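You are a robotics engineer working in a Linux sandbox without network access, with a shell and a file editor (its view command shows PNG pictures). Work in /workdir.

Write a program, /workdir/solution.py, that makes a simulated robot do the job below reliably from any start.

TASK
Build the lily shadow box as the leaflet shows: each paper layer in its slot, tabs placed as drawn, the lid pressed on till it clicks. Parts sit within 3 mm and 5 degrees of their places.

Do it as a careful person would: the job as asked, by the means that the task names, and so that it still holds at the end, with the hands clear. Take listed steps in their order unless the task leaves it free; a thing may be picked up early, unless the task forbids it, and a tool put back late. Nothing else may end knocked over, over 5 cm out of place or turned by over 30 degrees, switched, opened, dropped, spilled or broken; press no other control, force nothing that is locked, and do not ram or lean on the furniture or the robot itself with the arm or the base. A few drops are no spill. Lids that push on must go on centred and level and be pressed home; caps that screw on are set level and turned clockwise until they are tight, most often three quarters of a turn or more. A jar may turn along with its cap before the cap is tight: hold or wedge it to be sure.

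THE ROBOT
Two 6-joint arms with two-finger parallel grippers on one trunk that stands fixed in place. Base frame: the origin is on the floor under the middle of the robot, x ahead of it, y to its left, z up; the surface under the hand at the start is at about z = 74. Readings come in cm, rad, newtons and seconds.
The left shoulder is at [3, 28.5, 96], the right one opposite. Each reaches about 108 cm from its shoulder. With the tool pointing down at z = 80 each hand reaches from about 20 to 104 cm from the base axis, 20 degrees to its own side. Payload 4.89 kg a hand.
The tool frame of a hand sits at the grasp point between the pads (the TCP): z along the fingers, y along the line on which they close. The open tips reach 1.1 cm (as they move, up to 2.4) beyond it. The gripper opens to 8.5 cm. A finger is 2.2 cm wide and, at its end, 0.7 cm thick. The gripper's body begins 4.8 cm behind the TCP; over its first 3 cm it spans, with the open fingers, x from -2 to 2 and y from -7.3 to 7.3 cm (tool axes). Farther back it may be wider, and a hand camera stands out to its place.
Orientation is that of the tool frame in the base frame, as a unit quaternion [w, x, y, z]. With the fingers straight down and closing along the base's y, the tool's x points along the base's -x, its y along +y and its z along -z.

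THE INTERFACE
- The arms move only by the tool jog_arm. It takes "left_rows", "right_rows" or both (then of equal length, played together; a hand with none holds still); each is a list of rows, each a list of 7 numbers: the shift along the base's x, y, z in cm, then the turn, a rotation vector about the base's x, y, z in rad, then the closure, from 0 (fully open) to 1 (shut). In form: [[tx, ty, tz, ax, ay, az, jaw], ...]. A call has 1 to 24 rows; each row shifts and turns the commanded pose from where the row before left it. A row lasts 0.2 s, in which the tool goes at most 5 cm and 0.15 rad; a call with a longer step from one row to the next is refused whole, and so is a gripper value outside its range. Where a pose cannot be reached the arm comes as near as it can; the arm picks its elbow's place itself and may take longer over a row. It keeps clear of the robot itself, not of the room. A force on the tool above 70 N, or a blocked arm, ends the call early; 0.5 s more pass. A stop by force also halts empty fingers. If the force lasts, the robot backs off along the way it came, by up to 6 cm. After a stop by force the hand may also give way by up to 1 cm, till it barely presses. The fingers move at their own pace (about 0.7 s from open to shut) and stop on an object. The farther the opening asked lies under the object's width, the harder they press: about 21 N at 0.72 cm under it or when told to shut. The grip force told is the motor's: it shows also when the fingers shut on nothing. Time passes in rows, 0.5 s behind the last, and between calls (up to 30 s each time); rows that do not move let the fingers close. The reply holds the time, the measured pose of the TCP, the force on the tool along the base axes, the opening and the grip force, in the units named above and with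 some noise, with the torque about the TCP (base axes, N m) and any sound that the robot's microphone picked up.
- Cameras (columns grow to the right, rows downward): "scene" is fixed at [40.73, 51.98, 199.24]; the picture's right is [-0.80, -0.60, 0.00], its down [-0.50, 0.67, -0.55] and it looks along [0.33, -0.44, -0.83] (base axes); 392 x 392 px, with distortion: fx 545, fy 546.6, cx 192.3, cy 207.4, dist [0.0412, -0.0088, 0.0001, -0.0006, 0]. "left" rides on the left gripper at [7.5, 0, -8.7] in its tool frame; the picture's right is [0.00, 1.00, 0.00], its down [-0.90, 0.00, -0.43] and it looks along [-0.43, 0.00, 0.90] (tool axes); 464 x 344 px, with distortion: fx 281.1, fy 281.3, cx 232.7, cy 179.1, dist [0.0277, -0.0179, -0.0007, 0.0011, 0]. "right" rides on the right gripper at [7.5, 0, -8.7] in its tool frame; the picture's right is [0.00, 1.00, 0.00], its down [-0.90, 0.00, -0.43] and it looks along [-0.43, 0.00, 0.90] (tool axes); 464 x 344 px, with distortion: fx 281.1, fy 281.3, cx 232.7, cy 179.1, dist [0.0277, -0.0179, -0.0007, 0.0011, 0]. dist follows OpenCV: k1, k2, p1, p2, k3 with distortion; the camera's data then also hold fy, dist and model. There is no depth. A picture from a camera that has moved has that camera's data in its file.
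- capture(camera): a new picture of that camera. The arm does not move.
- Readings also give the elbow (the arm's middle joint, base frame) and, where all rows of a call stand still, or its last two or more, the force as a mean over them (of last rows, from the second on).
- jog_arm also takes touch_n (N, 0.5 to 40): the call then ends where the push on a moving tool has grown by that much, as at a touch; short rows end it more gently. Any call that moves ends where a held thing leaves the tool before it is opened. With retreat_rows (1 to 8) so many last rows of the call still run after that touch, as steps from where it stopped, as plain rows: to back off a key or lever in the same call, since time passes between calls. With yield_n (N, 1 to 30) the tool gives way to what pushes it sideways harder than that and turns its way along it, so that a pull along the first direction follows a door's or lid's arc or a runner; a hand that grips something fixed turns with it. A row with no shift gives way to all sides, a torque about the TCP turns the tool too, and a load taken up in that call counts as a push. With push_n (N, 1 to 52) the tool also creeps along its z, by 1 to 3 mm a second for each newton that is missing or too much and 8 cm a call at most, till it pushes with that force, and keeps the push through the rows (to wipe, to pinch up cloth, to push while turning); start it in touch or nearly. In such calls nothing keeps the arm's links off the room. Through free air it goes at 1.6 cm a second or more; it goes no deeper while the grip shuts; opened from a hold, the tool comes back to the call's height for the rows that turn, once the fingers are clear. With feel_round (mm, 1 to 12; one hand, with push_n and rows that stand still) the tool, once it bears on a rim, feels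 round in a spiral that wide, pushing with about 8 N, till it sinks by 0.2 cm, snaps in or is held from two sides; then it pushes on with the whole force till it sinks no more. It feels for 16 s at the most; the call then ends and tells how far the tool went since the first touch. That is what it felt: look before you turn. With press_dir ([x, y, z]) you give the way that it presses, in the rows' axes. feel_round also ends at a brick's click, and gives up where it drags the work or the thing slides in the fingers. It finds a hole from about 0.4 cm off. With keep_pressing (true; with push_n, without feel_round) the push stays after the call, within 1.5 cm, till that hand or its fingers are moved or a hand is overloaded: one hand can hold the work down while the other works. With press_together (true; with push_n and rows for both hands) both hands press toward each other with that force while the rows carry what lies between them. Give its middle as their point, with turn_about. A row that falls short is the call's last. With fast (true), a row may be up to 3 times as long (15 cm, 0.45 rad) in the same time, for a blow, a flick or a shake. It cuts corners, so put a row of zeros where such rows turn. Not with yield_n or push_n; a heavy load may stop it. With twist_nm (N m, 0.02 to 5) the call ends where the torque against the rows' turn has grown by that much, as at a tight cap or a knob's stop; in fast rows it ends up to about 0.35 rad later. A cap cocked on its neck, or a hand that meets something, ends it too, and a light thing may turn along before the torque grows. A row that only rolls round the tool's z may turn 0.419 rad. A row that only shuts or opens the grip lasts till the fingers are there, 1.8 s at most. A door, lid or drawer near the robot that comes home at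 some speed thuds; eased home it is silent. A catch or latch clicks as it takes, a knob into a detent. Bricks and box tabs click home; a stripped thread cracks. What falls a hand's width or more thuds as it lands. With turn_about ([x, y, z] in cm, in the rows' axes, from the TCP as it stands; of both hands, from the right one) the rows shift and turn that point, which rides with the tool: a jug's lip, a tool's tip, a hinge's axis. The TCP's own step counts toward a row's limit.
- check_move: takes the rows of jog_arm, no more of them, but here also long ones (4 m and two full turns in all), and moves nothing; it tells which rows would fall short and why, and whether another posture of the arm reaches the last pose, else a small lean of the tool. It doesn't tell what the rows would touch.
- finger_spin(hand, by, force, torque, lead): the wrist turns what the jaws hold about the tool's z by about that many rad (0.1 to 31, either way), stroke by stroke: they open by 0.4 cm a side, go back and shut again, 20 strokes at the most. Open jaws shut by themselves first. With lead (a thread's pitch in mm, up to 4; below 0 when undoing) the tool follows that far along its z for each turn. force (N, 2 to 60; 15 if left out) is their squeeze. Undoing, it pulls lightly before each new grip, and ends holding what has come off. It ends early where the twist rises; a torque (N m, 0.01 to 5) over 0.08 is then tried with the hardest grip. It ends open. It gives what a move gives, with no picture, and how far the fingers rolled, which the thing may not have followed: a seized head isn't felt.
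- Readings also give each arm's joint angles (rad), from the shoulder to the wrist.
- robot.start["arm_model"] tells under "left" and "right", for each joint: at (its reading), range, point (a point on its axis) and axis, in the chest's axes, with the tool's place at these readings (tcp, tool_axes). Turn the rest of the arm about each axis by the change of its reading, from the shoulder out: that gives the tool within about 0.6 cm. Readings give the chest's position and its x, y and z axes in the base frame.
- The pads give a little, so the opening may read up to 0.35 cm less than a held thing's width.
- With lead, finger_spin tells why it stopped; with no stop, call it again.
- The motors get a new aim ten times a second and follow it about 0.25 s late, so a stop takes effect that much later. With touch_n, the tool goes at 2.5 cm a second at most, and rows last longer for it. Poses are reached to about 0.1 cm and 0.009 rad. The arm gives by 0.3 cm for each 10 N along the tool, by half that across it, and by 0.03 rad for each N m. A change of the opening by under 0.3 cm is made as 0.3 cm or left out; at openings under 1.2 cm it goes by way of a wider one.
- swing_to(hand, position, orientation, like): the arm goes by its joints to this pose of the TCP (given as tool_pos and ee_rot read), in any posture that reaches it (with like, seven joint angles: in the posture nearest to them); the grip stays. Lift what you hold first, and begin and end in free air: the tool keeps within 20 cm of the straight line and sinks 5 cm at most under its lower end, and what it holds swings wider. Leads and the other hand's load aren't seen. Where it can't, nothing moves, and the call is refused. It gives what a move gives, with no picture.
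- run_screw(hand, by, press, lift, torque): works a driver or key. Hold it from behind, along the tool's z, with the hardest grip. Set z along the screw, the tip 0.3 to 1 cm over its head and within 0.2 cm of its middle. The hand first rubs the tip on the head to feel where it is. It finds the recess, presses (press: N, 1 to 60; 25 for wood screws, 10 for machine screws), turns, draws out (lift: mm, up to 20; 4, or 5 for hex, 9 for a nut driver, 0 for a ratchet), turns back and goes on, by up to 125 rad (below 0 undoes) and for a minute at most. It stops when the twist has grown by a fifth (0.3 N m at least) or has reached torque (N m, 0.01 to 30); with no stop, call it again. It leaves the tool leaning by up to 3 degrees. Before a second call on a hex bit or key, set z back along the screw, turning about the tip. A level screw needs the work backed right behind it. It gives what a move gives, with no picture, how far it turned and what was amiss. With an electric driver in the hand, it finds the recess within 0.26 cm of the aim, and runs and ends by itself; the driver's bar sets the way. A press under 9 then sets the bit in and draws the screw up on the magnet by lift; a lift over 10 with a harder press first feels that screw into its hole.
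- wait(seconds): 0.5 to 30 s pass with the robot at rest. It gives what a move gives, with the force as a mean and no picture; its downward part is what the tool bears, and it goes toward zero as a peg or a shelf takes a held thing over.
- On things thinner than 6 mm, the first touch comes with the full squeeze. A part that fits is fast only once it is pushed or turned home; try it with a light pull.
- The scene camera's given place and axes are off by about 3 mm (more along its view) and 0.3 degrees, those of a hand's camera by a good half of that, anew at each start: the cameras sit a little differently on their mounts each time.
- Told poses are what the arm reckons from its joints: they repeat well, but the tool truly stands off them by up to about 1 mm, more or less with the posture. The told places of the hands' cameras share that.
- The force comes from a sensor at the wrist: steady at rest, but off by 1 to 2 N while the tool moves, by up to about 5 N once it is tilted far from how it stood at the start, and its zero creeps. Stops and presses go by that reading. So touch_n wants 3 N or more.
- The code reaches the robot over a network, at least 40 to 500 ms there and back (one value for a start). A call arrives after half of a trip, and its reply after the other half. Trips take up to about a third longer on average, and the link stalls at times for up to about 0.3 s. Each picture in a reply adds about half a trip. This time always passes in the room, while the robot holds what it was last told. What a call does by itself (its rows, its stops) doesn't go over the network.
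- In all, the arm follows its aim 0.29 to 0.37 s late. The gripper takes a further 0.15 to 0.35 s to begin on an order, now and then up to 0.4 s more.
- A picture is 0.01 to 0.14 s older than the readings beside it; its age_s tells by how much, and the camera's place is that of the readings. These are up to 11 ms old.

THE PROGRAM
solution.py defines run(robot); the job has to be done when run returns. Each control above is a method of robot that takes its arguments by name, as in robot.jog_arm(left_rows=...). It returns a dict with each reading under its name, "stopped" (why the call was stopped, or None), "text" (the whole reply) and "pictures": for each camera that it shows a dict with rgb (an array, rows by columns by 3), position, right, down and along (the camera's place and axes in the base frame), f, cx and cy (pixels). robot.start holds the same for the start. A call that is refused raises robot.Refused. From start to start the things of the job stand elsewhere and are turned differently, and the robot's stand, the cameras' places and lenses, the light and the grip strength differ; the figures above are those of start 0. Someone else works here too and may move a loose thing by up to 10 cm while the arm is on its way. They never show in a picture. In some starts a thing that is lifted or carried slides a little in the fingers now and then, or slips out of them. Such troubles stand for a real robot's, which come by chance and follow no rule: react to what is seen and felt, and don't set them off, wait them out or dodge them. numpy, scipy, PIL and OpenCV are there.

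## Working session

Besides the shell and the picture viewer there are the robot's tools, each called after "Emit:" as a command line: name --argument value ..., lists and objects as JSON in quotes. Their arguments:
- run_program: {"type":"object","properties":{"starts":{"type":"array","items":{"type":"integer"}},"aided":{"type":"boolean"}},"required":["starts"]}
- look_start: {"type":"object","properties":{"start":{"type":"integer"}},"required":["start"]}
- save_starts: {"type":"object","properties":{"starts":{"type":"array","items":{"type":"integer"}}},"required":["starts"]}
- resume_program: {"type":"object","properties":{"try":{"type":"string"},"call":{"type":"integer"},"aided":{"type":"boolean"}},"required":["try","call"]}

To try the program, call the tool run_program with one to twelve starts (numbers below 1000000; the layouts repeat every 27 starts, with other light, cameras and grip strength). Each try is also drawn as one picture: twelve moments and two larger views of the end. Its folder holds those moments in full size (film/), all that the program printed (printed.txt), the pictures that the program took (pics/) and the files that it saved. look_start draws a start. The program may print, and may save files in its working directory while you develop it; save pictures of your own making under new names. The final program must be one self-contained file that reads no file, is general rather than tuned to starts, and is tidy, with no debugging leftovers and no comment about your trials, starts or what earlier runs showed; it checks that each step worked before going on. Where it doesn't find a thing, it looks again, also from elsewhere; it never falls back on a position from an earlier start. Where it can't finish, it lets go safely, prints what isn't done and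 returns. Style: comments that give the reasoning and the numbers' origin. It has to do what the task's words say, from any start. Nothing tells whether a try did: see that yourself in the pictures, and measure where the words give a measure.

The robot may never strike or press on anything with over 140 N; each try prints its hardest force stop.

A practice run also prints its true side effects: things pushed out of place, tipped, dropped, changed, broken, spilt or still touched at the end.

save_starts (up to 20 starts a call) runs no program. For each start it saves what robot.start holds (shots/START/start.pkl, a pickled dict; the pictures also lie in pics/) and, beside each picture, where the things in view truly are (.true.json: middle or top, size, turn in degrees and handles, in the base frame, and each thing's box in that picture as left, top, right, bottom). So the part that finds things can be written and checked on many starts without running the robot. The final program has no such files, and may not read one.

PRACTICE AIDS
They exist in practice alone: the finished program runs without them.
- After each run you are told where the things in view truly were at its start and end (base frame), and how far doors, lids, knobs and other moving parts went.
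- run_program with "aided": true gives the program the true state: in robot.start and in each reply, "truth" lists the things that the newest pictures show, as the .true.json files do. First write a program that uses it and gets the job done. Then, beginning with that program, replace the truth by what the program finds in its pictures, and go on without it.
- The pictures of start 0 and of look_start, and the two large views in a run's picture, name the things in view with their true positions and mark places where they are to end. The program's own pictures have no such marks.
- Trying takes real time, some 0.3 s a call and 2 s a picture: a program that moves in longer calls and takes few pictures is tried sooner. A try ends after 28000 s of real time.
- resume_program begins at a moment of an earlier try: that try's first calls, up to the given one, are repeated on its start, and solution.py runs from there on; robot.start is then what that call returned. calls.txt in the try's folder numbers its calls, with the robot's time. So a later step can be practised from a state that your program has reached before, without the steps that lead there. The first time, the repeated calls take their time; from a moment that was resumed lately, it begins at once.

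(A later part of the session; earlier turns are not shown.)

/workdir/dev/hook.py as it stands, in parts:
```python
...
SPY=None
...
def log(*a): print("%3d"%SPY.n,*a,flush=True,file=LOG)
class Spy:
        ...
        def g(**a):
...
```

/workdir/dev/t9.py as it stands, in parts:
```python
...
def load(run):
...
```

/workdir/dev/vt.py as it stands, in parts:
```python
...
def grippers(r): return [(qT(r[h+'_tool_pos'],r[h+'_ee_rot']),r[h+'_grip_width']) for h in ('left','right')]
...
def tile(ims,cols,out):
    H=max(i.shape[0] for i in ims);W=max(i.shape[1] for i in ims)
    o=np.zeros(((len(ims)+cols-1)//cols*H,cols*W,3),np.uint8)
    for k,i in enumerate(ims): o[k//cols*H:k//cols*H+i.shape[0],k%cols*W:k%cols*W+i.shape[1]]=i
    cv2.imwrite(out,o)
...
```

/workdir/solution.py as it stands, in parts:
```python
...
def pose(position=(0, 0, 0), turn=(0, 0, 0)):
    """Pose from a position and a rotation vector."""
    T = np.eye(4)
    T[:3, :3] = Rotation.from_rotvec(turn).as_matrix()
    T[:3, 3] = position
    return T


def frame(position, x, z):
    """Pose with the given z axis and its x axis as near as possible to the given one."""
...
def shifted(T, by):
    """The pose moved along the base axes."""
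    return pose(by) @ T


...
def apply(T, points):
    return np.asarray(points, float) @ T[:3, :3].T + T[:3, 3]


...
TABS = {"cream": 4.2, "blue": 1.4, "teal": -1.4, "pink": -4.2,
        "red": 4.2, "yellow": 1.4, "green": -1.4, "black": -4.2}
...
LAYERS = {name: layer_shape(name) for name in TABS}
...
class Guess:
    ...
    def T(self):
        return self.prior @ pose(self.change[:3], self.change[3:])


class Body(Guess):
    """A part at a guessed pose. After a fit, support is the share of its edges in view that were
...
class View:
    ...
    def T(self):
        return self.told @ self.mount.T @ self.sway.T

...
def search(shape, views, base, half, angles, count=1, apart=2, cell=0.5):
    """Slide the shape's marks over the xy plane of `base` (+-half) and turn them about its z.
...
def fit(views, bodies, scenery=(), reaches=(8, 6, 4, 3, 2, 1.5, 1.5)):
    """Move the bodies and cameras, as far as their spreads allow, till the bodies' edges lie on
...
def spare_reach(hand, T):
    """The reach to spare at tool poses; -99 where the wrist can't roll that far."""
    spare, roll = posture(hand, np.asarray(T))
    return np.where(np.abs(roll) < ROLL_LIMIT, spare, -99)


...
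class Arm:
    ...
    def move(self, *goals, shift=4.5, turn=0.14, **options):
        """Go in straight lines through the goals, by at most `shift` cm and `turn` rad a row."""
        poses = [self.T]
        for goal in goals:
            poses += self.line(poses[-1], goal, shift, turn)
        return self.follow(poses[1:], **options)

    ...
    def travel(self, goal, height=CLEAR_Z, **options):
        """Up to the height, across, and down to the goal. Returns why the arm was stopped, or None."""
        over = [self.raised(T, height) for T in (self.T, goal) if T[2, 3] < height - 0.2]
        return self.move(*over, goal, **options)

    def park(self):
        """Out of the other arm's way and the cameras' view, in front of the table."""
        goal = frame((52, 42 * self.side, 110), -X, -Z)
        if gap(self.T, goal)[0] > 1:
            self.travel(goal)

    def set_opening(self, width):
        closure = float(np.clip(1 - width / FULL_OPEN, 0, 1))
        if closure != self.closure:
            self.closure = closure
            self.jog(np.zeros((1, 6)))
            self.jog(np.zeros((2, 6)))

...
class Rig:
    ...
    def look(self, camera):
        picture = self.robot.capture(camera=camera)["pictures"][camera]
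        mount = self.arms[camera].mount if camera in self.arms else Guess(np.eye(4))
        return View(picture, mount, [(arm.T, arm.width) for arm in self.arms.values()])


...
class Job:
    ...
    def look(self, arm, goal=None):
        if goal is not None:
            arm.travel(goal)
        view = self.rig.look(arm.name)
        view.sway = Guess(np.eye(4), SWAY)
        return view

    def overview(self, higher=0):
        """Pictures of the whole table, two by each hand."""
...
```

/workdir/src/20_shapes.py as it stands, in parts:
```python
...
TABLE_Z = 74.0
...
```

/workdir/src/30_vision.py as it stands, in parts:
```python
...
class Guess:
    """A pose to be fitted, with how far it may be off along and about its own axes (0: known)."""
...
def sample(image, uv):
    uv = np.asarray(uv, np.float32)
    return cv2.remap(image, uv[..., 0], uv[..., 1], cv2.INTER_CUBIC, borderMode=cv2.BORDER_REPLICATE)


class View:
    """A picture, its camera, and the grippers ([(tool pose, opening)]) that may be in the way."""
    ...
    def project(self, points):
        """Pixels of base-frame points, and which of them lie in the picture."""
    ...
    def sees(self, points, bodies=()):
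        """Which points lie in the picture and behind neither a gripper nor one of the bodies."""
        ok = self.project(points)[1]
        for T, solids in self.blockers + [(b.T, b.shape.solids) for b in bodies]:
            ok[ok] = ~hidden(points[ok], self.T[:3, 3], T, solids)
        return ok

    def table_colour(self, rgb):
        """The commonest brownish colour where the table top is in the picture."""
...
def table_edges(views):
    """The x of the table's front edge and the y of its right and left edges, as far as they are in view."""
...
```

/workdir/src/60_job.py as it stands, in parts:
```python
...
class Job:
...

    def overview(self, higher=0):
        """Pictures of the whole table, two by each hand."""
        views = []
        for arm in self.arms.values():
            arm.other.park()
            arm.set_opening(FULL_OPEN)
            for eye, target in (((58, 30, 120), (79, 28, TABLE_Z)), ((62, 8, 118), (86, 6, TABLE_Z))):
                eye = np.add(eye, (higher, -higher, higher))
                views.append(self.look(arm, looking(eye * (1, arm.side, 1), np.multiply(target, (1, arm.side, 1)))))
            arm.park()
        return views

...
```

```bash
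cd /workdir; for d in runs/013_*; do echo "== $d"; grep -n "SLIPPED\|TRUTH\|stopped\|out of reach\|thud" $d/log.txt | cut -c1-190 | grep -v "touch" | head -22; done
```

```text
== runs/013_start0
4: 25       TRUTH shadow box lid [68.2, -13.0, 76.9] -> [68.5, 26.0, 76.9] 0.0 0
8: 41       TRUTH shadow box [85.3, -9.5, 80.4] -> [61.3, -14.2, 80.4] -90.0 0
31:124    [stopped: stopped in row 4 (left hand): the held thing left the tool; the commanded pose is now the measured o]
32:124 SLIPPED teal [82.31  9.62 91.74]
40:160    [stopped: stopped in row 23 (right hand): the force on the tool changed by as much as was asked; the commanded]
49:189    [stopped: stopped in row 23 (left hand): the force on the tool changed by as much as was asked; the commanded ]
73:252    [stopped: stopped in row 23 (left hand): the force on the tool changed by as much as was asked; the commanded ]
82:279    [stopped: stopped in row 23 (right hand): the force on the tool changed by as much as was asked; the commanded]
85:297       TRUTH shadow box lid [68.5, 26.0, 76.9] -> [61.5, -14.0, 92.3] -90.0 1
87:300       TRUTH shadow box lid [61.5, -14.0, 92.3] -> [61.4, -14.1, 90.2] -90.0 0
90:306    [stopped: stopped in row 8 (left hand): the force on the tool changed by as much as was asked; the commanded p]
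== runs/013_start1
4: 26       TRUTH shadow box lid [67.8, 4.2, 76.9] -> [68.5, 52.1, 76.9] 180.0 0
8: 43       TRUTH shadow box [89.9, -4.8, 80.4] -> [71.5, 0.1, 80.4] -90.0 0
62:205    [stopped: stopped in row 23 (left hand): the force on the tool changed by as much as was asked; the commanded ]
72:234    [stopped: stopped in row 23 (right hand): the force on the tool changed by as much as was asked; the commanded]
94:310       TRUTH shadow box lid [68.5, 52.1, 76.9] -> [71.6, 0.2, 92.4] 90.0 1
96:313       TRUTH shadow box lid [71.6, 0.2, 92.4] -> [71.7, 0.1, 90.1] 90.0 0
99:319    [stopped: stopped in row 7 (left hand): the force on the tool changed by as much as was asked; the commanded p]
== runs/013_start11
4: 21    [stopped: stopped in row 5 (left hand): the force on the tool changed by as much as was asked; the commanded p]
5: 25       TRUTH shadow box lid [73.0, -2.0, 76.9] -> [66.5, 40.1, 76.9] 0.0 0
9: 41       TRUTH shadow box [88.1, -5.4, 80.4] -> [60.9, -4.1, 80.4] -90.0 0
79:250    [stopped: stopped in row 7 (left hand): the held thing left the tool; the commanded pose is now the measured o]
80:250    [heard: thud]
81:250 SLIPPED green [ 74.38  19.66 104.56]
82:252       TRUTH green paper layer [77.5, 20.2, 81.6] -> [70.5, 15.0, 76.4] -55.0 90
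92:307       TRUTH shadow box lid [66.5, 40.1, 76.9] -> [60.9, -4.2, 92.3] -90.0 0
94:310       TRUTH shadow box lid [60.9, -4.2, 92.3] -> [61.0, -4.0, 90.1] -90.0 0
97:316    [stopped: stopped in row 7 (left hand): the force on the tool changed by as much as was asked; the commanded p]
== runs/013_start17
4: 25    [heard: thud, thud]
5: 26       TRUTH shadow box lid [72.1, -0.2, 76.9] -> [102.4, -20.0, 2.9] 92.0 0
18: 55       TRUTH shadow box [88.9, 4.0, 80.4] -> [70.3, 1.8, 80.4] 90.0 0
25: 89       TRUTH rack right [90.1, -19.0, 75.1] -> [81.3, -20.5, 75.1] -95.0 0
46:147    [stopped: stopped in row 23 (left hand): the force on the tool changed by as much as was asked; the commanded ]
55:172    [stopped: stopped in row 23 (left hand): the force on the tool changed by as much as was asked; the commanded ]
66:204    [stopped: stopped in row 23 (right hand): the force on the tool changed by as much as was asked; the commanded]
75:232    [stopped: stopped in row 23 (left hand): the force on the tool changed by as much as was asked; the commanded ]
97:294    [stopped: stopped in row 23 (left hand): the force on the tool changed by as much as was asked; the commanded ]
107:325    [stopped: stopped in row 23 (right hand): the force on the tool changed by as much as was asked; the commanded]
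== runs/013_start19
4: 25       TRUTH shadow box lid [67.1, 1.9, 76.9] -> [60.6, 20.2, 76.9] -90.0 0
8: 39       TRUTH shadow box [81.9, -1.2, 80.4] -> [71.2, 0.0, 80.4] -90.0 0
15: 72       TRUTH rack right [85.7, -22.3, 75.1] -> [82.1, -24.0, 75.1] -94.0 0
19: 84    [stopped: stopped in row 6 (right hand): the held thing left the tool; the commanded pose is now the measured ]
20: 84    [heard: thud]
21: 84 SLIPPED cream [ 72.74 -13.14 104.66]
22: 86       TRUTH cream paper layer [73.4, -23.3, 81.6] -> [74.3, -16.8, 76.3] -108.0 88
25:115       TRUTH rack left [88.3, 22.5, 75.1] -> [82.7, 26.0, 75.1] -85.0 0
45:165    [stopped: stopped in row 23 (left hand): the force on the tool changed by as much as was asked; the commanded ]
55:192    [stopped: stopped in row 22 (right hand): the force on the tool changed by as much as was asked; the commanded]
57:193    [stopped: stopped in row 3 (right hand): the force on the tool changed by as much as was asked; the commanded ]
59:194    [stopped: stopped in row 3 (right hand): the force on the tool changed by as much as was asked; the commanded ]
63:208    [stopped: stopped in row 4 (left hand): the held thing left the tool; the commanded pose is now the measured o]
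64:208 SLIPPED red [74.58 21.57 91.53]
72:246    [stopped: stopped in row 23 (right hand): the force on the tool changed by as much as was asked; the commanded]
93:321       TRUTH shadow box lid [60.6, 20.2, 76.9] -> [71.3, 0.0, 92.3] -90.0 0
95:324       TRUTH shadow box lid [71.3, 0.0, 92.3] -> [71.3, 0.0, 90.1] -90.0 0
98:330    [stopped: stopped in row 8 (left hand): the force on the tool changed by as much as was asked; the commanded p]
103:341       TRUTH shadow box lid [71.5, -0.1, 90.1] -> [71.3, 0.0, 88.9] -90.0 0
105:350       TRUTH red paper layer [74.1, 25.1, 81.6] -> [79.9, 21.6, 81.6] -85.0 4
106:350       TRUTH rack left [82.7, 26.0, 75.1] -> [88.5, 22.5, 75.1] -85.0 0
110:368       TRUTH cream paper layer [73.5, -16.8, 76.3] -> [76.7, -16.0, 76.3] -111.0 88
== runs/013_start2
4: 20    [stopped: stopped in row 8 (left hand): the held thing left the tool; the commanded pose is now the measured o]
5: 20    [heard: thud]
== runs/013_start23
4: 23    [stopped: stopped in row 5 (right hand): the force on the tool changed by as much as was asked; the commanded ]
5: 27       TRUTH shadow box lid [73.4, -6.6, 76.9] -> [77.0, -44.0, 76.9] 180.0 0
9: 44       TRUTH shadow box [97.6, -2.9, 80.4] -> [71.5, -1.9, 80.4] -90.0 0
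24: 89    [stopped: stopped in row 23 (right hand): the force on the tool changed by as much as was asked; the commanded]
42:143    [stopped: stopped in row 23 (left hand): the force on the tool changed by as much as was asked; the commanded ]
44:144    [stopped: stopped in row 3 (left hand): the force on the tool changed by as much as was asked; the commanded p]
46:145    [stopped: stopped in row 3 (left hand): the force on the tool changed by as much as was asked; the commanded p]
50:163       TRUTH pink paper layer [80.5, -23.3, 81.6] -> [72.0, -1.2, 96.1] -90.0 4
60:177    [stopped: stopped in row 23 (right hand): the force on the tool changed by as much as was asked; the commanded]
96:304       TRUTH shadow box lid [77.0, -44.0, 76.9] -> [71.5, -1.9, 92.4] -90.0 0
98:307       TRUTH shadow box lid [71.5, -1.9, 92.4] -> [71.6, -2.0, 90.1] -90.0 0
101:313    [stopped: stopped in row 8 (right hand): the force on the tool changed by as much as was asked; the commanded ]
== runs/013_start25
4: 25    [heard: thud, thud]
5: 26       TRUTH shadow box lid [73.3, 5.0, 76.9] -> [22.4, -20.6, 2.9] 62.0 0
18: 56       TRUTH shadow box [89.5, 6.1, 80.4] -> [71.3, 2.0, 80.4] 90.0 0
25: 91       TRUTH rack right [92.7, -15.2, 75.1] -> [81.0, -19.9, 75.1] -93.0 0
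41:139       TRUTH rack left [86.4, 33.2, 75.1] -> [83.6, 33.3, 75.1] -75.0 0
50:164    [stopped: stopped in row 23 (left hand): the force on the tool changed by as much as was asked; the commanded ]
80:263    [stopped: stopped in row 5 (right hand): the held thing left the tool; the commanded pose is now the measured ]
81:263 SLIPPED yellow [ 87.49 -21.02 100.79]
82:265       TRUTH yellow paper layer [90.3, -20.3, 81.6] -> [82.7, -20.1, 77.1] -93.0 72
94:318    [stopped: stopped in row 4 (right hand): the held thing left the tool; the commanded pose is now the measured ]
95:318 SLIPPED black [ 78.12 -15.57  91.47]
== runs/013_start3
== runs/013_start4
4: 25       TRUTH shadow box lid [73.1, -4.0, 76.9] -> [59.1, -3.8, 76.9] 90.0 0
8: 40       TRUTH shadow box [88.8, 2.2, 80.4] -> [71.4, 2.0, 80.4] 90.0 0
32:115    [stopped: stopped in row 23 (left hand): the force on the tool changed by as much as was asked; the commanded ]
51:171    [stopped: stopped in row 23 (right hand): the force on the tool changed by as much as was asked; the commanded]
78:258    [stopped: stopped in row 23 (left hand): the force on the tool changed by as much as was asked; the commanded ]
87:287    [stopped: stopped in row 23 (right hand): the force on the tool changed by as much as was asked; the commanded]
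90:300       TRUTH shadow box lid [59.1, -3.8, 76.9] -> [71.3, 2.1, 92.2] 90.0 0
92:303       TRUTH shadow box lid [71.3, 2.1, 92.2] -> [71.5, 2.0, 90.1] 90.0 1
95:309    [stopped: stopped in row 8 (right hand): the force on the tool changed by as much as was asked; the commanded ]
== runs/013_start7
4: 25       TRUTH shadow box lid [69.8, 1.0, 76.9] -> [59.0, 0.2, 76.9] -90.0 0
8: 42       TRUTH shadow box [88.2, -5.6, 80.4] -> [71.2, 0.0, 80.4] 90.0 0
26:110       TRUTH teal paper layer [95.0, 24.0, 81.6] -> [90.4, 26.3, 81.6] -116.0 4
27:110       TRUTH rack left [87.1, 27.9, 75.1] -> [82.6, 30.0, 75.1] -116.0 0
36:135    [stopped: stopped in row 23 (left hand): the force on the tool changed by as much as was asked; the commanded ]
45:160    [stopped: stopped in row 23 (left hand): the force on the tool changed by as much as was asked; the commanded ]
65:220    [stopped: stopped in row 23 (left hand): the force on the tool changed by as much as was asked; the commanded ]
69:234    [stopped: stopped in row 23 (right hand): the held thing left the tool; the commanded pose is now the measured]
70:234    [heard: thud]
71:234 SLIPPED yellow [ 79.13  -9.96 104.55]
72:236       TRUTH yellow paper layer [92.0, -24.5, 81.6] -> [81.3, -10.2, 74.2] -151.0 90
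85:290    [stopped: stopped in row 7 (right hand): the held thing left the tool; the commanded pose is now the measured ]
86:290    [heard: thud]
87:290 SLIPPED black [ 76.31 -25.08 104.53]
88:292       TRUTH black paper layer [80.6, -28.0, 81.6] -> [72.0, -30.9, 75.9] -75.0 105
90:319       TRUTH shadow box lid [59.0, 0.2, 76.9] -> [71.2, 0.1, 92.4] -90.0 0
92:322       TRUTH shadow box lid [71.2, 0.1, 92.4] -> [71.3, 0.0, 90.2] -90.0 0
95:328    [stopped: stopped in row 7 (left hand): the force on the tool changed by as much as was asked; the commanded p]
100:339       TRUTH shadow box lid [71.3, 0.0, 90.2] -> [71.2, 0.0, 88.9] -90.0 0
102:348       TRUTH rack left [82.7, 30.0, 75.1] -> [86.9, 27.5, 75.1] -116.0 0
== runs/013_start9
4: 20    [stopped: stopped in row 6 (left hand): the held thing left the tool; the commanded pose is now the measured o]
```

```bash
cd /workdir; for s in 17 25 0 11 4 7 3 2 9; do echo "== $s"; head -9 runs/013_start$s/log.txt | cut -c1-200; done; sed -n 15,30p runs/013_start17/calls.txt | cut -c1-220
```

```text
== 17
 11 window vote -11.168501
 11 lid aside left [ 61.5  -20.     4.71]
 16   find shadow box lid [72.2  -0.34 -0.77] moved 0.35 sup 1.00 seen 478 err [ 0.1  -0.14 -0.07]
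 25    [heard: thud, thud]
 26       TRUTH shadow box lid [72.1, -0.2, 76.9] -> [102.4, -20.0, 2.9] 92.0 0
 26   find shadow box lid [ 61.86 -19.38  -1.58] moved 0.69 sup 0.18 seen 91 err [-40.54   0.62  -2.56]
 26   find shadow box lid [ 74.52 -23.74  -1.75] moved 13.49 sup 0.02 seen 6 err [-27.88  -3.74 -12.19]
 26   find shadow box lid [ 73.42 -20.31  -1.64] moved 11.86 sup 0.23 seen 105 err [-28.98  -0.31  -6.11]
 26   find shadow box lid [ 74.72 -18.37  -2.44] moved 13.26 sup 0.05 seen 26 err [-27.68   1.63 -51.79]
== 25
 11 window vote -8.169701
 11 lid aside left [ 63.   -20.     4.71]
 16   find shadow box lid [73.3   4.82 -1.55] moved 0.18 sup 1.00 seen 495 err [ 0.   -0.18 -0.09]
 25    [heard: thud, thud]
 26       TRUTH shadow box lid [73.3, 5.0, 76.9] -> [22.4, -20.6, 2.9] 62.0 0
 26   find shadow box lid [ 62.83 -19.36  -1.56] moved 0.64 sup 0.19 seen 94 err [40.43  1.24 28.39]
 26   find shadow box lid [ 76.   -19.57  -2.97] moved 13.01 sup 0.01 seen 3 err [ 53.6    1.03 -52.37]
 26   find shadow box lid [ 76.04 -15.98  -0.18] moved 13.65 sup 0.04 seen 13 err [ 53.64   4.62 -72.36]
 26   find shadow box lid [ 52.24 -15.63  -0.49] moved 11.60 sup 0.29 seen 115 err [29.84  4.97 89.78]
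== 0
 11 window vote 10.331673
 11 lid aside left [68.5 26.   0. ]
 15   find shadow box lid [ 68.18 -12.98  -1.21] moved 0.19 sup 1.00 seen 470 err [-0.02  0.02 -0.15]
 25       TRUTH shadow box lid [68.2, -13.0, 76.9] -> [68.5, 26.0, 76.9] 0.0 0
 25   find shadow box lid [68.58 25.94 -0.  ] moved 0.12 sup 1.00 seen 483 err [ 0.08 -0.06 -0.04]
 25 slide shadow box right 33 33 [85.53 -9.64 -3.09] [ 61.   -14.    -1.57]
 31   find shadow box [85.49 -9.6  -3.09] moved 0.07 sup 0.97 seen 777 err [ 0.19 -0.1  -0.01]
 41       TRUTH shadow box [85.3, -9.5, 80.4] -> [61.3, -14.2, 80.4] -90.0 0
 41   find shadow box [ 61.47 -14.07  -1.57] moved 0.35 sup 0.99 seen 806 err [ 0.17  0.13 -0.08]
== 11
 11 window vote 19.943985
 11 lid aside left [66.5 40.   0. ]
 15   find shadow box lid [72.81 -2.01 -0.05] moved 0.08 sup 1.00 seen 459 err [-0.19 -0.01  0.41]
 21    [stopped: stopped in row 5 (left hand): the force on the tool changed by as much as was asked; the commanded p]
 25       TRUTH shadow box lid [73.0, -2.0, 76.9] -> [66.5, 40.1, 76.9] 0.0 0
 25   find shadow box lid [66.44 40.07  0.  ] moved 0.08 sup 1.00 seen 489 err [-0.06 -0.03  0.21]
 25 slide shadow box right 36 36 [88.04 -5.54 -1.66] [61.   -4.   -1.57]
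 31   find shadow box [88.26 -5.45 -1.66] moved 0.23 sup 0.94 seen 574 err [ 0.16 -0.05 -0.3 ]
 41       TRUTH shadow box [88.1, -5.4, 80.4] -> [60.9, -4.1, 80.4] -90.0 0
== 4
 11 window vote -12.949464
 11 lid aside left [59.   -4.    4.71]
 16   find shadow box lid [73.06 -4.17 -1.72] moved 0.13 sup 1.00 seen 473 err [-0.04 -0.17  0.45]
 25       TRUTH shadow box lid [73.1, -4.0, 76.9] -> [59.1, -3.8, 76.9] 90.0 0
 25   find shadow box lid [58.99 -3.98 -1.58] moved 0.11 sup 1.00 seen 481 err [-0.11 -0.18 -0.26]
 25 slide shadow box left 23 23 [88.77  2.16  1.7 ] [71.5   2.    1.57]
 31   find shadow box [88.75  2.25  1.7 ] moved 0.12 sup 0.96 seen 771 err [-0.05  0.05  0.19]
 40       TRUTH shadow box [88.8, 2.2, 80.4] -> [71.4, 2.0, 80.4] 90.0 0
 40   find shadow box [71.29  2.07  1.57] moved 0.20 sup 1.00 seen 801 err [-0.11  0.07 -0.19]
== 7
 11 window vote -16.082369
 11 lid aside left [59.    0.    4.71]
 15   find shadow box lid [69.87  0.81 -2.56] moved 0.16 sup 1.00 seen 468 err [ 0.07 -0.19  0.05]
 25       TRUTH shadow box lid [69.8, 1.0, 76.9] -> [59.0, 0.2, 76.9] -90.0 0
 25   find shadow box lid [59.08  0.   -1.58] moved 0.08 sup 0.96 seen 465 err [ 0.08 -0.2  -0.25]
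 25 slide shadow box right 25 25 [88.14 -5.78  1.97] [71.5   0.    1.57]
 32   find shadow box [88.03 -5.65  1.97] moved 0.17 sup 1.00 seen 912 err [-0.17 -0.05 -0.04]
 42       TRUTH shadow box [88.2, -5.6, 80.4] -> [71.2, 0.0, 80.4] 90.0 0
 42   find shadow box [71.09  0.06  1.57] moved 0.31 sup 0.99 seen 796 err [-0.11  0.06 -0.16]
== 3
 11 window vote 10.354565
== 2
 11 window vote 18.694798
 11 lid aside left [61.   22.    4.71]
 16   find shadow box lid [70.46  5.62 -1.07] moved 0.25 sup 1.00 seen 480 err [ 0.16 -0.18 -0.38]
 20    [stopped: stopped in row 8 (left hand): the held thing left the tool; the commanded pose is now the measured o]
 20    [heard: thud]
== 9
 11 window vote -8.32207
 11 lid aside left [72. 54.  0.]
 16   find shadow box lid [66.55 15.21 -1.31] moved 0.30 sup 1.00 seen 480 err [-0.15 -0.09  0.01]
 20    [stopped: stopped in row 6 (left hand): the held thing left the tool; the commanded pose is now the measured o]
15 38.2 s jog_arm
16 38.6 s capture
17 42.4 s jog_arm
18 44.1 s jog_arm
19 45.4 s jog_arm
20 51.2 s jog_arm
21 52.4 s jog_arm
22 54.4 s jog_arm
23 56.2 s jog_arm
24 57.5 s jog_arm
25 59.7 s jog_arm
26 60.0 s capture
27 65.3 s jog_arm
28 65.7 s capture
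29 67.6 s jog_arm
30 69.0 s jog_arm
```

```bash
cd /workdir; cat dev/vt.py dev/shots.py; cat dev/t12.py; ls runs/013_start17 runs/013_start17/pics | head -30
```

```text
import pickle,json,glob,sys,time
for f in ('10_geometry','20_shapes','30_vision'): exec(open(f'/workdir/src/{f}.py').read())
np.set_printoptions(precision=3, suppress=True, linewidth=160)
def qT(p,q):
    T=np.eye(4); T[:3,:3]=Rotation.from_quat([q[1],q[2],q[3],q[0]]).as_matrix(); T[:3,3]=p; return T
def grippers(r): return [(qT(r[h+'_tool_pos'],r[h+'_ee_rot']),r[h+'_grip_width']) for h in ('left','right')]
def trueT(t):
    c=np.array(t['centre']); T=pose(c,np.radians(t['yaw'])*Z)
    if 'layer' in t['name']: return T@pose((0,0,6.8))@UPRIGHT
    return T@pose((0,0,-t['size'][2]/2))
def draw(view,bodies,sc=2,reach=1.5,scenery=()):
    im=np.clip(view.image*np.array([160,140,120]),0,255).astype(np.uint8)[...,::-1]
    im=cv2.resize(im,None,fx=sc,fy=sc,interpolation=cv2.INTER_CUBIC)
    for b in bodies:
        P,n,o,w,l=find_edges(view,b,[x for x in [*bodies,*scenery] if x is not b],reach)
        if not len(P): continue
        uv=view.project(P)[0]
        for p,oo,ww in zip(uv,o,w):
            cv2.circle(im,tuple(np.round(((p+.5)*sc-.5)*16).astype(int)),16,(0,255,0) if abs(oo)<.7 and ww>.3 else (0,0,255),-1,cv2.LINE_AA,4)
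    return im
def tile(ims,cols,out):
    H=max(i.shape[0] for i in ims);W=max(i.shape[1] for i in ims)
    o=np.zeros(((len(ims)+cols-1)//cols*H,cols*W,3),np.uint8)
    for k,i in enumerate(ims): o[k//cols*H:k//cols*H+i.shape[0],k%cols*W:k%cols*W+i.shape[1]]=i
    cv2.imwrite(out,o)
RACKS = (("red", "blue", "green", "teal"), ("cream", "black", "pink", "yellow"))
def collect(G,V,body,others,reach,sym=(1,1,1)):
    for v in V:
        P,n,o,w,l=find_edges(v,body,others,reach)
        if not len(P): continue
        own=apply(inverse(body.T),P)
        for p,pw,nn,oo,ww in zip(own,P,n,o,w):
            k=np.abs(body.shape.edges[:,0]-p).sum(1).argmin(); e=body.shape.edges[k]
            ax=[i for i in range(3) if abs(e[1][i])<.5]
            key=tuple((('xyz'[i]),round(float(abs(p[i]) if sym[i] else p[i]),2)) for i in ax)
            uv=v.project(pw)[0]
            g=[nn@(v.project(pw+0.05*body.T[:3,i]*(np.sign(p[i]) if abs(p[i])>1e-6 and sym[i] else 1))[0]-uv)/0.05 for i in ax]
            G.setdefault(key,[]).append((*g,oo,ww))
def show(G,damp=(20,20)):
    for k,a in sorted(G.items()):
        if len(a)<8: continue
        a=np.array(a); x=np.zeros(2)
        for _ in range(12):
            w=a[:,3]/(1+((a[:,2]-a[:,:2]@x)/.7)**2)**2; H=(a[:,:2].T*w)@a[:,:2]+np.diag(damp); x=np.linalg.solve(H,a[:,:2].T@(w*a[:,2]))
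        print(k,len(a),'->',np.array([k[0][1],k[1][1]])+x,'sd',np.sqrt(np.diag(np.linalg.inv(H)))*.5,'median px %.2f'%np.median(a[:,2]))
import sys,pickle,cv2,numpy as np,re
# usage: shots.py run out scale cols regex
S=pickle.load(open(sys.argv[1]+'/shots.pkl','rb')); out,sc,cols=sys.argv[2],float(sys.argv[3]),int(sys.argv[4])
ims=[]
for k,s in enumerate(S):
    if re.fullmatch(sys.argv[5],s['tag']) or re.fullmatch(sys.argv[5],str(k)):
        i=cv2.resize(np.ascontiguousarray(s['rgb'][...,::-1]),None,fx=sc,fy=sc,interpolation=cv2.INTER_CUBIC if sc>=1 else cv2.INTER_AREA); cv2.putText(i,f"{k} {s['tag']}",(2,12),0,0.45,(0,0,255),1); ims.append(i)
H=max(i.shape[0] for i in ims);W=max(i.shape[1] for i in ims)
o=np.zeros(((len(ims)+cols-1)//cols*H,cols*W,3),np.uint8)
for k,i in enumerate(ims): o[k//cols*H:k//cols*H+i.shape[0],k%cols*W:k%cols*W+i.shape[1]]=i
cv2.imwrite(out,o)
exec(open('dev/t9.py').read().split("if __name__")[0])
ims=[]
for run in sorted(glob.glob('runs/010*')):
    S,V,tr=load(run); V=V[1:]
    xs,ys=np.arange(44,110,.5),np.arange(-75,75,.5)
    P=np.stack([*np.meshgrid(xs,ys,indexing='ij'),np.full((len(xs),len(ys)),TABLE_Z)],-1)
    ok=np.array([v.sees(P.reshape(-1,3)).reshape(P.shape[:2]) for v in V])
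    f=np.array([sample(v.feature('table'),v.project(P)[0]) for v in V])
    bare=(f*ok).max(0)
    im=np.dstack([bare,bare,np.where(ok.any(0),bare,.5)])
    ims.append(np.clip(im*255,0,255).astype(np.uint8))
    b=bare>.5
    rows=np.flatnonzero(b[:,np.abs(ys)<50].mean(1)>.3); front=xs[rows[0]]
    cols=np.flatnonzero(b[(xs>front)&(xs<front+15)].mean(0)>.5)
    print(run[-2:],front,ys[cols[[0,-1]]])
tile(ims,4,'view/a.png')
runs/013_start17:
calls.txt
film
film.png
log.txt
pics
printed.txt
shots.pkl
solution.py

runs/013_start17/pics:
000_left.json
000_left.png
000_right.json
000_right.png
000_scene.json
000_scene.png
004_left.json
004_left.png
006_left.json
006_left.png
010_right.json
010_right.png
013_right.json
013_right.png
021_left.json
021_left.png
034_left.json
034_left.png
037_left.json
```

```bash
cd /workdir; cat > dev/t16.py <<'E'
exec(open('dev/vt.py').read())
ims=[]
for run in sorted(glob.glob('runs/013*')):
    S=pickle.load(open(run+'/shots.pkl','rb'))[:4]
    V=[View(s,Guess(np.eye(4)),grippers(s['read'])) for s in S]
    xs,ys=np.arange(44,110,.5),np.arange(-75,75,.5)
    P=np.stack([*np.meshgrid(xs,ys,indexing='ij'),np.full((len(xs),len(ys)),TABLE_Z)],-1)
    ok=np.array([v.sees(P.reshape(-1,3)).reshape(P.shape[:2]) for v in V])
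    f=np.array([sample(v.image,v.project(P)[0]) for v in V])
    im=(f*ok[...,None]).sum(0)/np.maximum(ok.sum(0),1)[...,None]
    im=np.clip(im*np.array([160,140,120]),0,255).astype(np.uint8)[...,::-1].copy()
    t=table_edges(V); print(run,t)
    r=int((t[0]-44)*2); im[r,::3]=(0,0,255)
    cv2.putText(im,run[9:],(2,125),0,.4,(0,0,255),1)
    ims.append(cv2.resize(im,None,fx=1.3,fy=1.3))
tile(ims,3,'view/a.png')
E
python3 dev/t16.py
```

```text
runs/013_start0 (np.float64(53.0), np.float64(-64.5), np.float64(60.0))
runs/013_start1 (np.float64(52.5), np.float64(-64.5), np.float64(63.5))
runs/013_start11 (np.float64(52.0), np.float64(-64.0), np.float64(63.5))
runs/013_start17 (np.float64(51.5), np.float64(-63.0), np.float64(63.5))
runs/013_start19 (np.float64(52.5), np.float64(-64.5), np.float64(63.5))
runs/013_start2 (np.float64(52.5), np.float64(-63.0), np.float64(63.5))
runs/013_start23 (np.float64(63.0), np.float64(-68.0), np.float64(30.5))
runs/013_start25 (np.float64(51.5), np.float64(-63.5), np.float64(63.0))
runs/013_start3 (np.float64(58.5), np.float64(-66.0), np.float64(40.5))
runs/013_start4 (np.float64(52.5), np.float64(-64.5), np.float64(63.5))
runs/013_start7 (np.float64(52.0), np.float64(-64.0), np.float64(63.5))
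runs/013_start9 (np.float64(58.5), np.float64(-63.0), np.float64(65.5))
```

View /workdir/view/a.png

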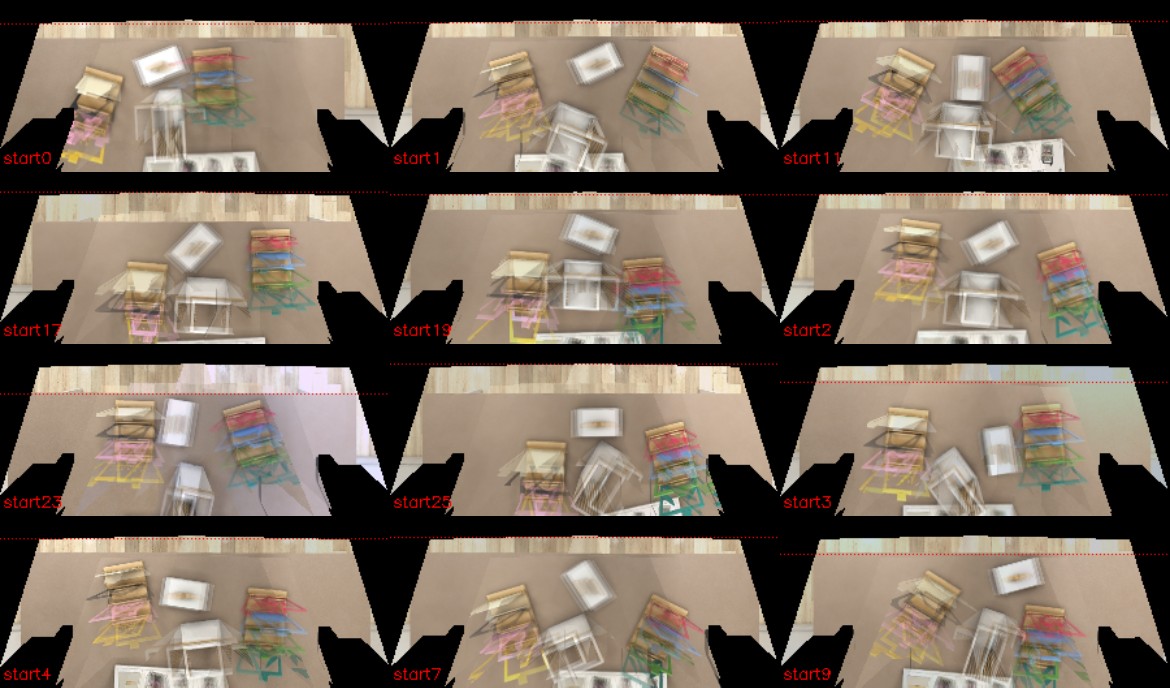

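```bash
cd /workdir; cat > dev/t17.py <<'E'
exec(open('dev/vt.py').read())
ims=[]
for run in ['runs/013_start23','runs/013_start3']:
    S=pickle.load(open(run+'/shots.pkl','rb'))[:4]
    for s in S:
        v=View(s,Guess(np.eye(4)),grippers(s['read'])); print(v.table_colour(np.asarray(s['rgb'],np.float32)+2))
        ims.append(cv2.resize(np.ascontiguousarray(s['rgb'][...,::-1]),None,fx=.65,fy=.65,interpolation=cv2.INTER_AREA))
tile(ims,4,'view/a.png')
E
python3 dev/t17.py
```

```text
[167.322 156.882 120.762]
[169.603 159.241 122.686]
[157.522 143.38  127.374]
[140.682 127.209 111.724]
[227.689 190.445 155.351]
[201.137 167.63  135.97 ]
[191.175 168.478 140.772]
[158.985 139.004 114.353]
```

View /workdir/view/a.png

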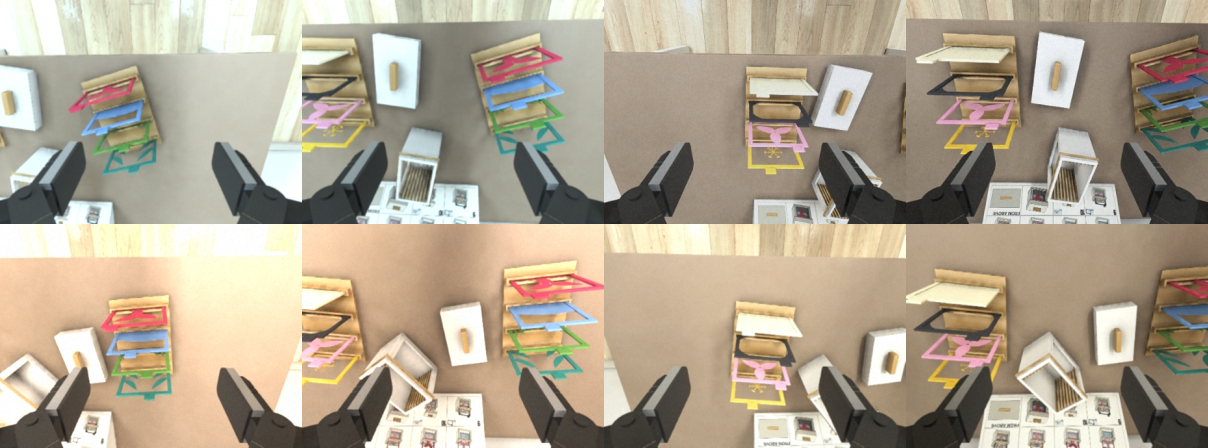

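```bash
cd /workdir; cat > dev/t18.py <<'E'
exec(open('dev/vt.py').read())
ims=[]
for run,name in [('013_start7','yellow'),('013_start7','black'),('013_start11','green'),('013_start19','cream'),('013_start25','yellow'),('012_start5','blue')]:
    S=pickle.load(open('runs/'+run+'/shots.pkl','rb'))
    n=[int(l.split()[0]) for l in open('runs/'+run+'/log.txt') if 'SLIPPED '+name in l][0]
    S=[s for s in S if s['call']>n and s['tag'].startswith('overview')][:4]
    t=[t for s in S for t in s['truth'] if t['name'].startswith(name)][-1]
    if name=='yellow': print(t)
    got=[]
    for s in S:
        v=View(s,Guess(np.eye(4)),grippers(s['read'])); uv,ok=v.project(np.array([t['centre']]))
        if ok[0]: got.append((np.linalg.norm(uv[0]-(232,150)),s,uv[0]))
    for _,s,uv in sorted(got,key=lambda g:g[0])[:2]:
        im=cv2.getRectSubPix(np.ascontiguousarray(s['rgb'][...,::-1]),(190,190),tuple(map(float,uv)))
        im=cv2.resize(im,None,fx=1.6,fy=1.6,interpolation=cv2.INTER_CUBIC); cv2.putText(im,run[4:]+name,(2,12),0,.5,(0,0,255),1); ims.append(im)
tile(ims,4,'view/a.png')
E
python3 dev/t18.py
```

```text
{'name': 'yellow paper layer', 'centre': [81.3, -10.2, 74.2], 'size': [13.2, 0.4, 13.6], 'yaw': -151.0, 'tilt': 90, 'foot_top_z': [74.0, 74.4]}
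{'name': 'yellow paper layer', 'centre': [82.7, -20.1, 77.1], 'size': [13.2, 0.4, 13.6], 'yaw': -93.0, 'tilt': 72, 'foot_top_z': [74.8, 79.4]}Traceback (most recent call last):
  File "/workdir/dev/t18.py", line 5, in <module>
    n=[int(l.split()[0]) for l in open('runs/'+run+'/log.txt') if 'SLIPPED '+name in l][0]
      ~~~~~~~~~~~~~~~~~~~~~~~~~~~~~~~~~~~~~~~~~~~~~~~~~~~~~~~~~~~~~~~~~~~~~~~~~~~~~~~~~^^^
IndexError: list index out of range
```

View /workdir/view/a.png

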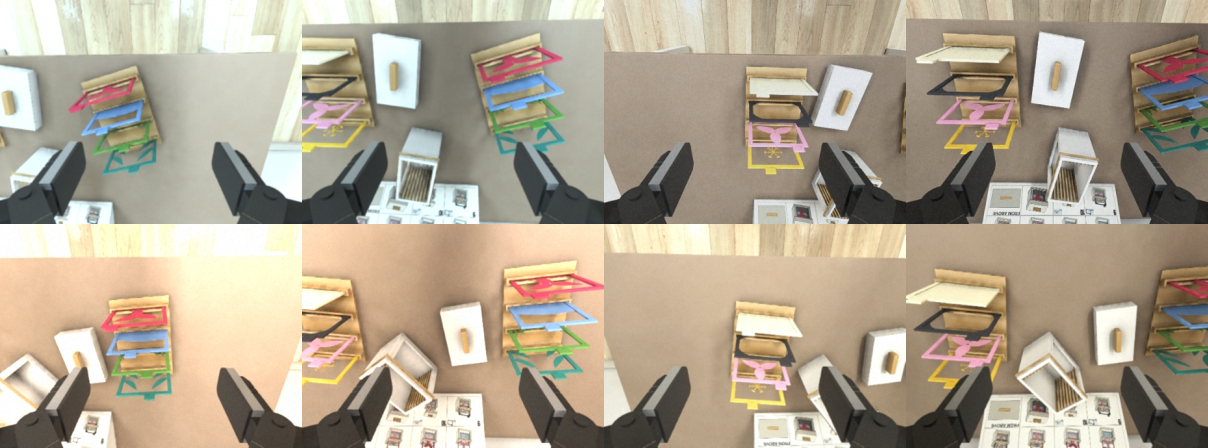

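```bash
cd /workdir; sed -i "s/,('012_start5','blue')//" dev/t18.py; python3 dev/t18.py >/dev/null && echo ok
```

```text
ok
```

View /workdir/view/a.png

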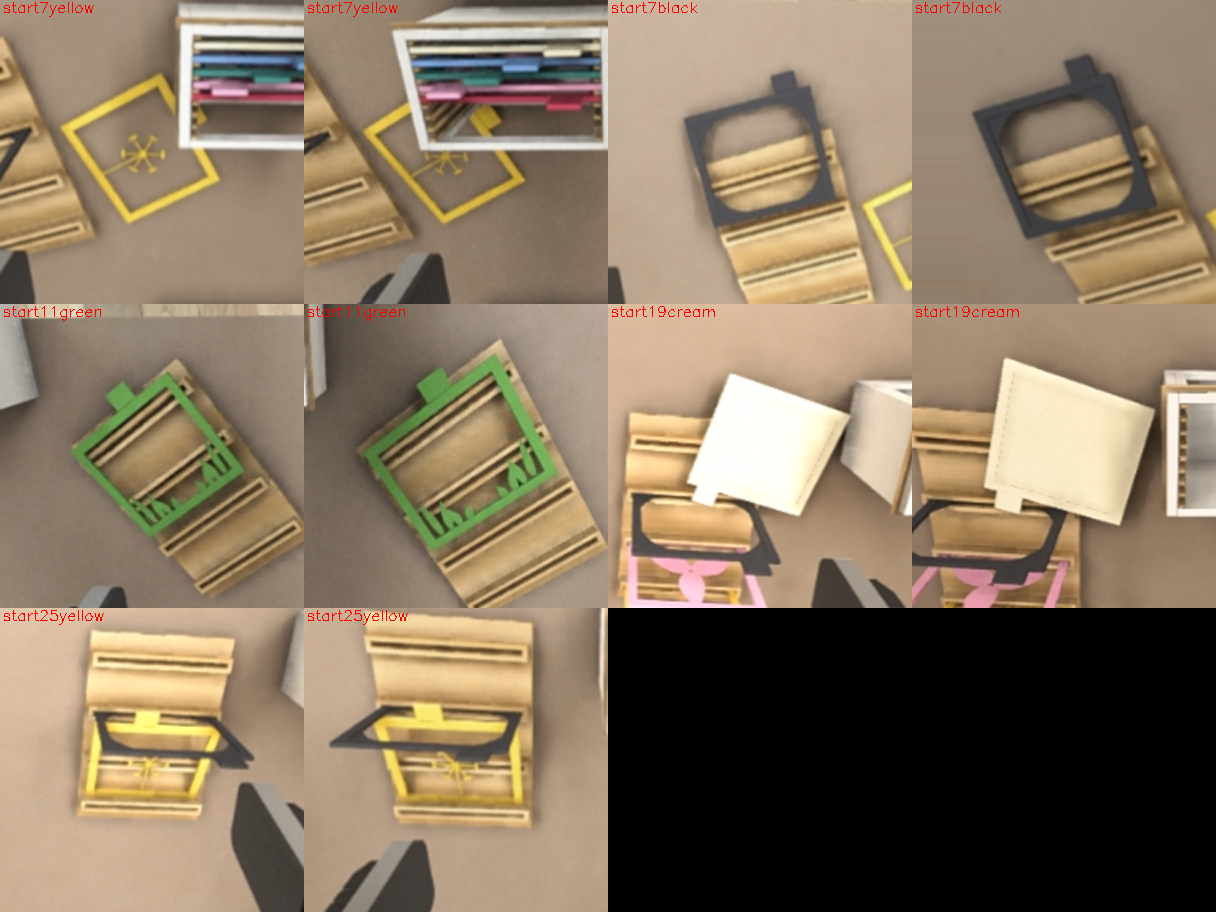

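```bash
cd /workdir; cat > dev/exp1.py <<'E'
def _run(robot):
    job=Job(robot); rig=job.rig
    arm=job.arms['right']; arm.closure=1.0
    views=job.overview()
    tr={t['name'].split()[0]:t for s in SPY.shots for t in s['truth'] if 'layer' in t['name'] and t['tilt']>60}
    name,t=list(tr.items())[0]; print(name,t)
    best=max((search(LAYERS[name],views,pose(t['centre'],f*Y),(9,9),np.radians(np.arange(0,360,4)))[0] for f in (0,np.pi)),key=lambda a:a[0])
    L=Body(LAYERS[name],best[1],(.5,.5,.1,.02,.02,.05) if name!='cream' else (.5,.5,.5,.1,.1,.05)); fit(views,[L]); print(best[0],L.support,L.T)
    arm.set_opening(0)
    def down(p,yaw_axis=X):
        q=apply(L.T,p); x=L.T[:3,:3]@yaw_axis
        opts=[frame(q+2.4*Z,s*x,-Z) for s in (1,-1)]
        return max(opts,key=lambda T:(spare_reach('right',T)>0,-(T[:3,0]@(np.array([71,0,0])-q))))
    tab=TABS[name]
    pts=[(0,-7.7,0),(-np.sign(tab)*3.6,-10.6,0),(0,-13.15,0)] if name!='cream' else [(0,-5,0),(tab,-3.9,0),(0,-7.7,0)]
    for p in pts:
        G=down(p); arm.travel(shifted(G,2*Z)); arm.move(shifted(G,-1.2*Z),shift=.3,touch_n=4)
        print('touch',p,'tip z',arm.T[2,3]-2.4,'layer z',G[2,3]-2.4,arm.force); arm.move(shifted(G,3*Z))
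    if name=='cream': arm.park(); return
    arm.set_opening(2.4)
    G=down((-np.sign(tab)*6.15,-8.5,0),Y); arm.travel(shifted(G,2*Z)); job.look(arm); arm.move(shifted(G,-1*Z),shift=.3,touch_n=4)
    print('at table',arm.T[2,3],arm.force); arm.move(shifted(arm.T,.1*Z)); print(arm.T[2,3],arm.force)
    arm.set_opening(0); print('width',arm.width,arm.force,rig.reply['right_grasp_force'],rig.reply['text'][-300:]); job.look(arm)
    arm.move(shifted(arm.T,-8*Y+1*Z),shift=1); arm.move(shifted(arm.T,18*Z),shift=2); job.look(arm); rig.look('scene'); print('width',arm.width,arm.force,[t for t in SPY.truth if name in t['name']])
    T0=arm.T; T=pose(turn=0.9*X)@T0; T[:3,3]=T0[:3,3]; arm.move(T); job.look(arm); rig.look('scene'); print('width',arm.width,arm.force,[t for t in SPY.truth if name in t['name']])
    arm.move(T0); job.look(arm); arm.move(shifted(G,8*Z-8*Y)); arm.set_opening(3); arm.park()
E
cat src/[1-9]*.py dev/hook.py dev/exp1.py > solution.py; grep -n "^23[3-7] " runs/013_start7/calls.txt; grep -n "^8[3-7] " runs/013_start19/calls.txt
```

```text
233:233 494.0 s jog_arm
234:234 499.1 s jog_arm
235:235 501.8 s wait
236:236 501.9 s capture
237:237 502.2 s capture
83:83 192.0 s jog_arm
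84:84 194.1 s jog_arm
85:85 196.9 s wait
86:86 197.2 s capture
87:87 197.8 s capture
```

Emit:
resume_program --try "013_start7" --call 235 --aided true

```text
start 7: the program ran to its end; ended at 586 s after 38 calls; force stops 0; side effects: none; picture: runs/014_start7/film.png
truly, at the start (base frame, cm): shadow box middle [88.2, -5.6, 80.4], turned 113.0 degrees; black paper layer middle [80.5, -28.0, 81.6], turned -73.0 degrees; green paper layer middle [89.6, 26.6, 81.6], turned -116.0 degrees; yellow paper layer middle [92.0, -24.5, 81.6], turned -73.0 degrees; red paper layer middle [79.3, 31.7, 81.6], turned -116.0 degrees; pink paper layer middle [86.2, -26.2, 81.6], turned -73.0 degrees; teal paper layer middle [95.0, 24.0, 81.6], turned -116.0 degrees; blue paper layer middle [84.6, 29.1, 81.6], turned -116.0 degrees; cream paper layer middle [74.8, -29.8, 81.6], turned -73.0 degrees; shadow box lid middle [69.8, 1.0, 76.9], turned -147.0 degrees
truly, at the end (base frame, cm): shadow box middle [71.2, 0.0, 80.4], turned 90.0 degrees; black paper layer middle [82.2, -33.7, 81.6], turned -61.0 degrees; green paper layer middle [85.4, 28.7, 81.6], turned -116.0 degrees; yellow paper layer middle [78.6, -19.2, 74.6], turned -155.0 degrees; red paper layer middle [71.6, -0.1, 81.8], turned 90.0 degrees; pink paper layer middle [70.8, 0.1, 81.8], turned 90.0 degrees; teal paper layer middle [69.9, 0.1, 81.8], turned 90.0 degrees; blue paper layer middle [69.0, 0.0, 81.8], turned 90.0 degrees; cream paper layer middle [68.0, 0.1, 81.8], turned 90.0 degrees; shadow box lid middle [59.0, 0.2, 76.9], turned -90.0 degrees; slotted rack middle [84.5, -32.4, 75.1], turned -61.0 degrees; leaflet middle [113.1, 10.4, 87.3], turned -92.0 degrees
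yellow {'name': 'yellow paper layer', 'centre': [81.3, -10.2, 74.2], 'size': [13.2, 0.4, 13.6], 'yaw': -151.0, 'tilt': 90, 'foot_top_z': [74.0, 74.4]}
0.6967018246650696 0.7953125965778906 [[-0.87 -0.48 -0.01 78.02]
 [-0.48  0.87  0.01 -4.48]
 [ 0.01  0.01 -1.   74.25]
 [ 0.    0.    0.    1.  ]]
touch (0, -7.7, 0) tip z 74.22999999999999 layer z 74.14341374181816 [0.7 0.  1. ]
touch (np.float64(-3.6), -10.6, 0) tip z 74.00999999999999 layer z 74.08141951330718 [-0.4  0.1  0.2]
touch (0, -13.15, 0) tip z 74.39 layer z 74.07080192859918 [-0.6  0.1 -0.3]
at table 76.43 [0.8 0.4 0. ]
76.53 [ 0.5  0.6 -0.4]
width 0.88 [ 0.3  0.3 -0.5] 26.3 th: 0.88
right_grasp_force: 26.3
right_joint angles: [0.232, 1.183, 0.0, 0.681, 1.866, 1.571, -1.845]
right_elbow: [44.1, -32.31, 112.01]
right joints allow a turn about the tool's z of: [4.887, -1.222]
chest position: [0.0, 0.0, 96.02]
chest axes: [[1.0, 0.0, 0.0], [0.0, 1.0, 0.0], [0.0, 0.0, 1.0]]
Traceback (most recent call last):
  File "solution.py", line 1296, in run
    try: _run(SPY)
         ~~~~^^^^^
  File "solution.py", line 1322, in _run
    arm.move(shifted(arm.T,-8*Y+1*Z),shift=1); arm.move(shifted(arm.T,18*Z),shift=2); job.look(arm); rig.look('scene'); print('width',arm.width,arm.force,[t for t in SPY.truth if name in t['name']])
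                                               ~~~~~~~~^^^^^^^^^^^^^^^^^^^^^^^^^^^^^
  File "solution.py", line 616, in move
    return self.follow(poses[1:], **options)
           ~~~~~~~~~~~^^^^^^^^^^^^^^^^^^^^^^
  File "solution.py", line 609, in follow
    return self.jog([np.concatenate(step(a, b)) for a, b in zip(poses, poses[1:])], **options)
           ~~~~~~~~^^^^^^^^^^^^^^^^^^^^^^^^^^^^^^^^^^^^^^^^^^^^^^^^^^^^^^^^^^^^^^^^^^^^^^^^^^^
  File "solution.py", line 586, in jog
    raise Slipped(self)
<run_path>.Slipped: <<run_path>.Arm object at 0x7f348b57dbd0>
```

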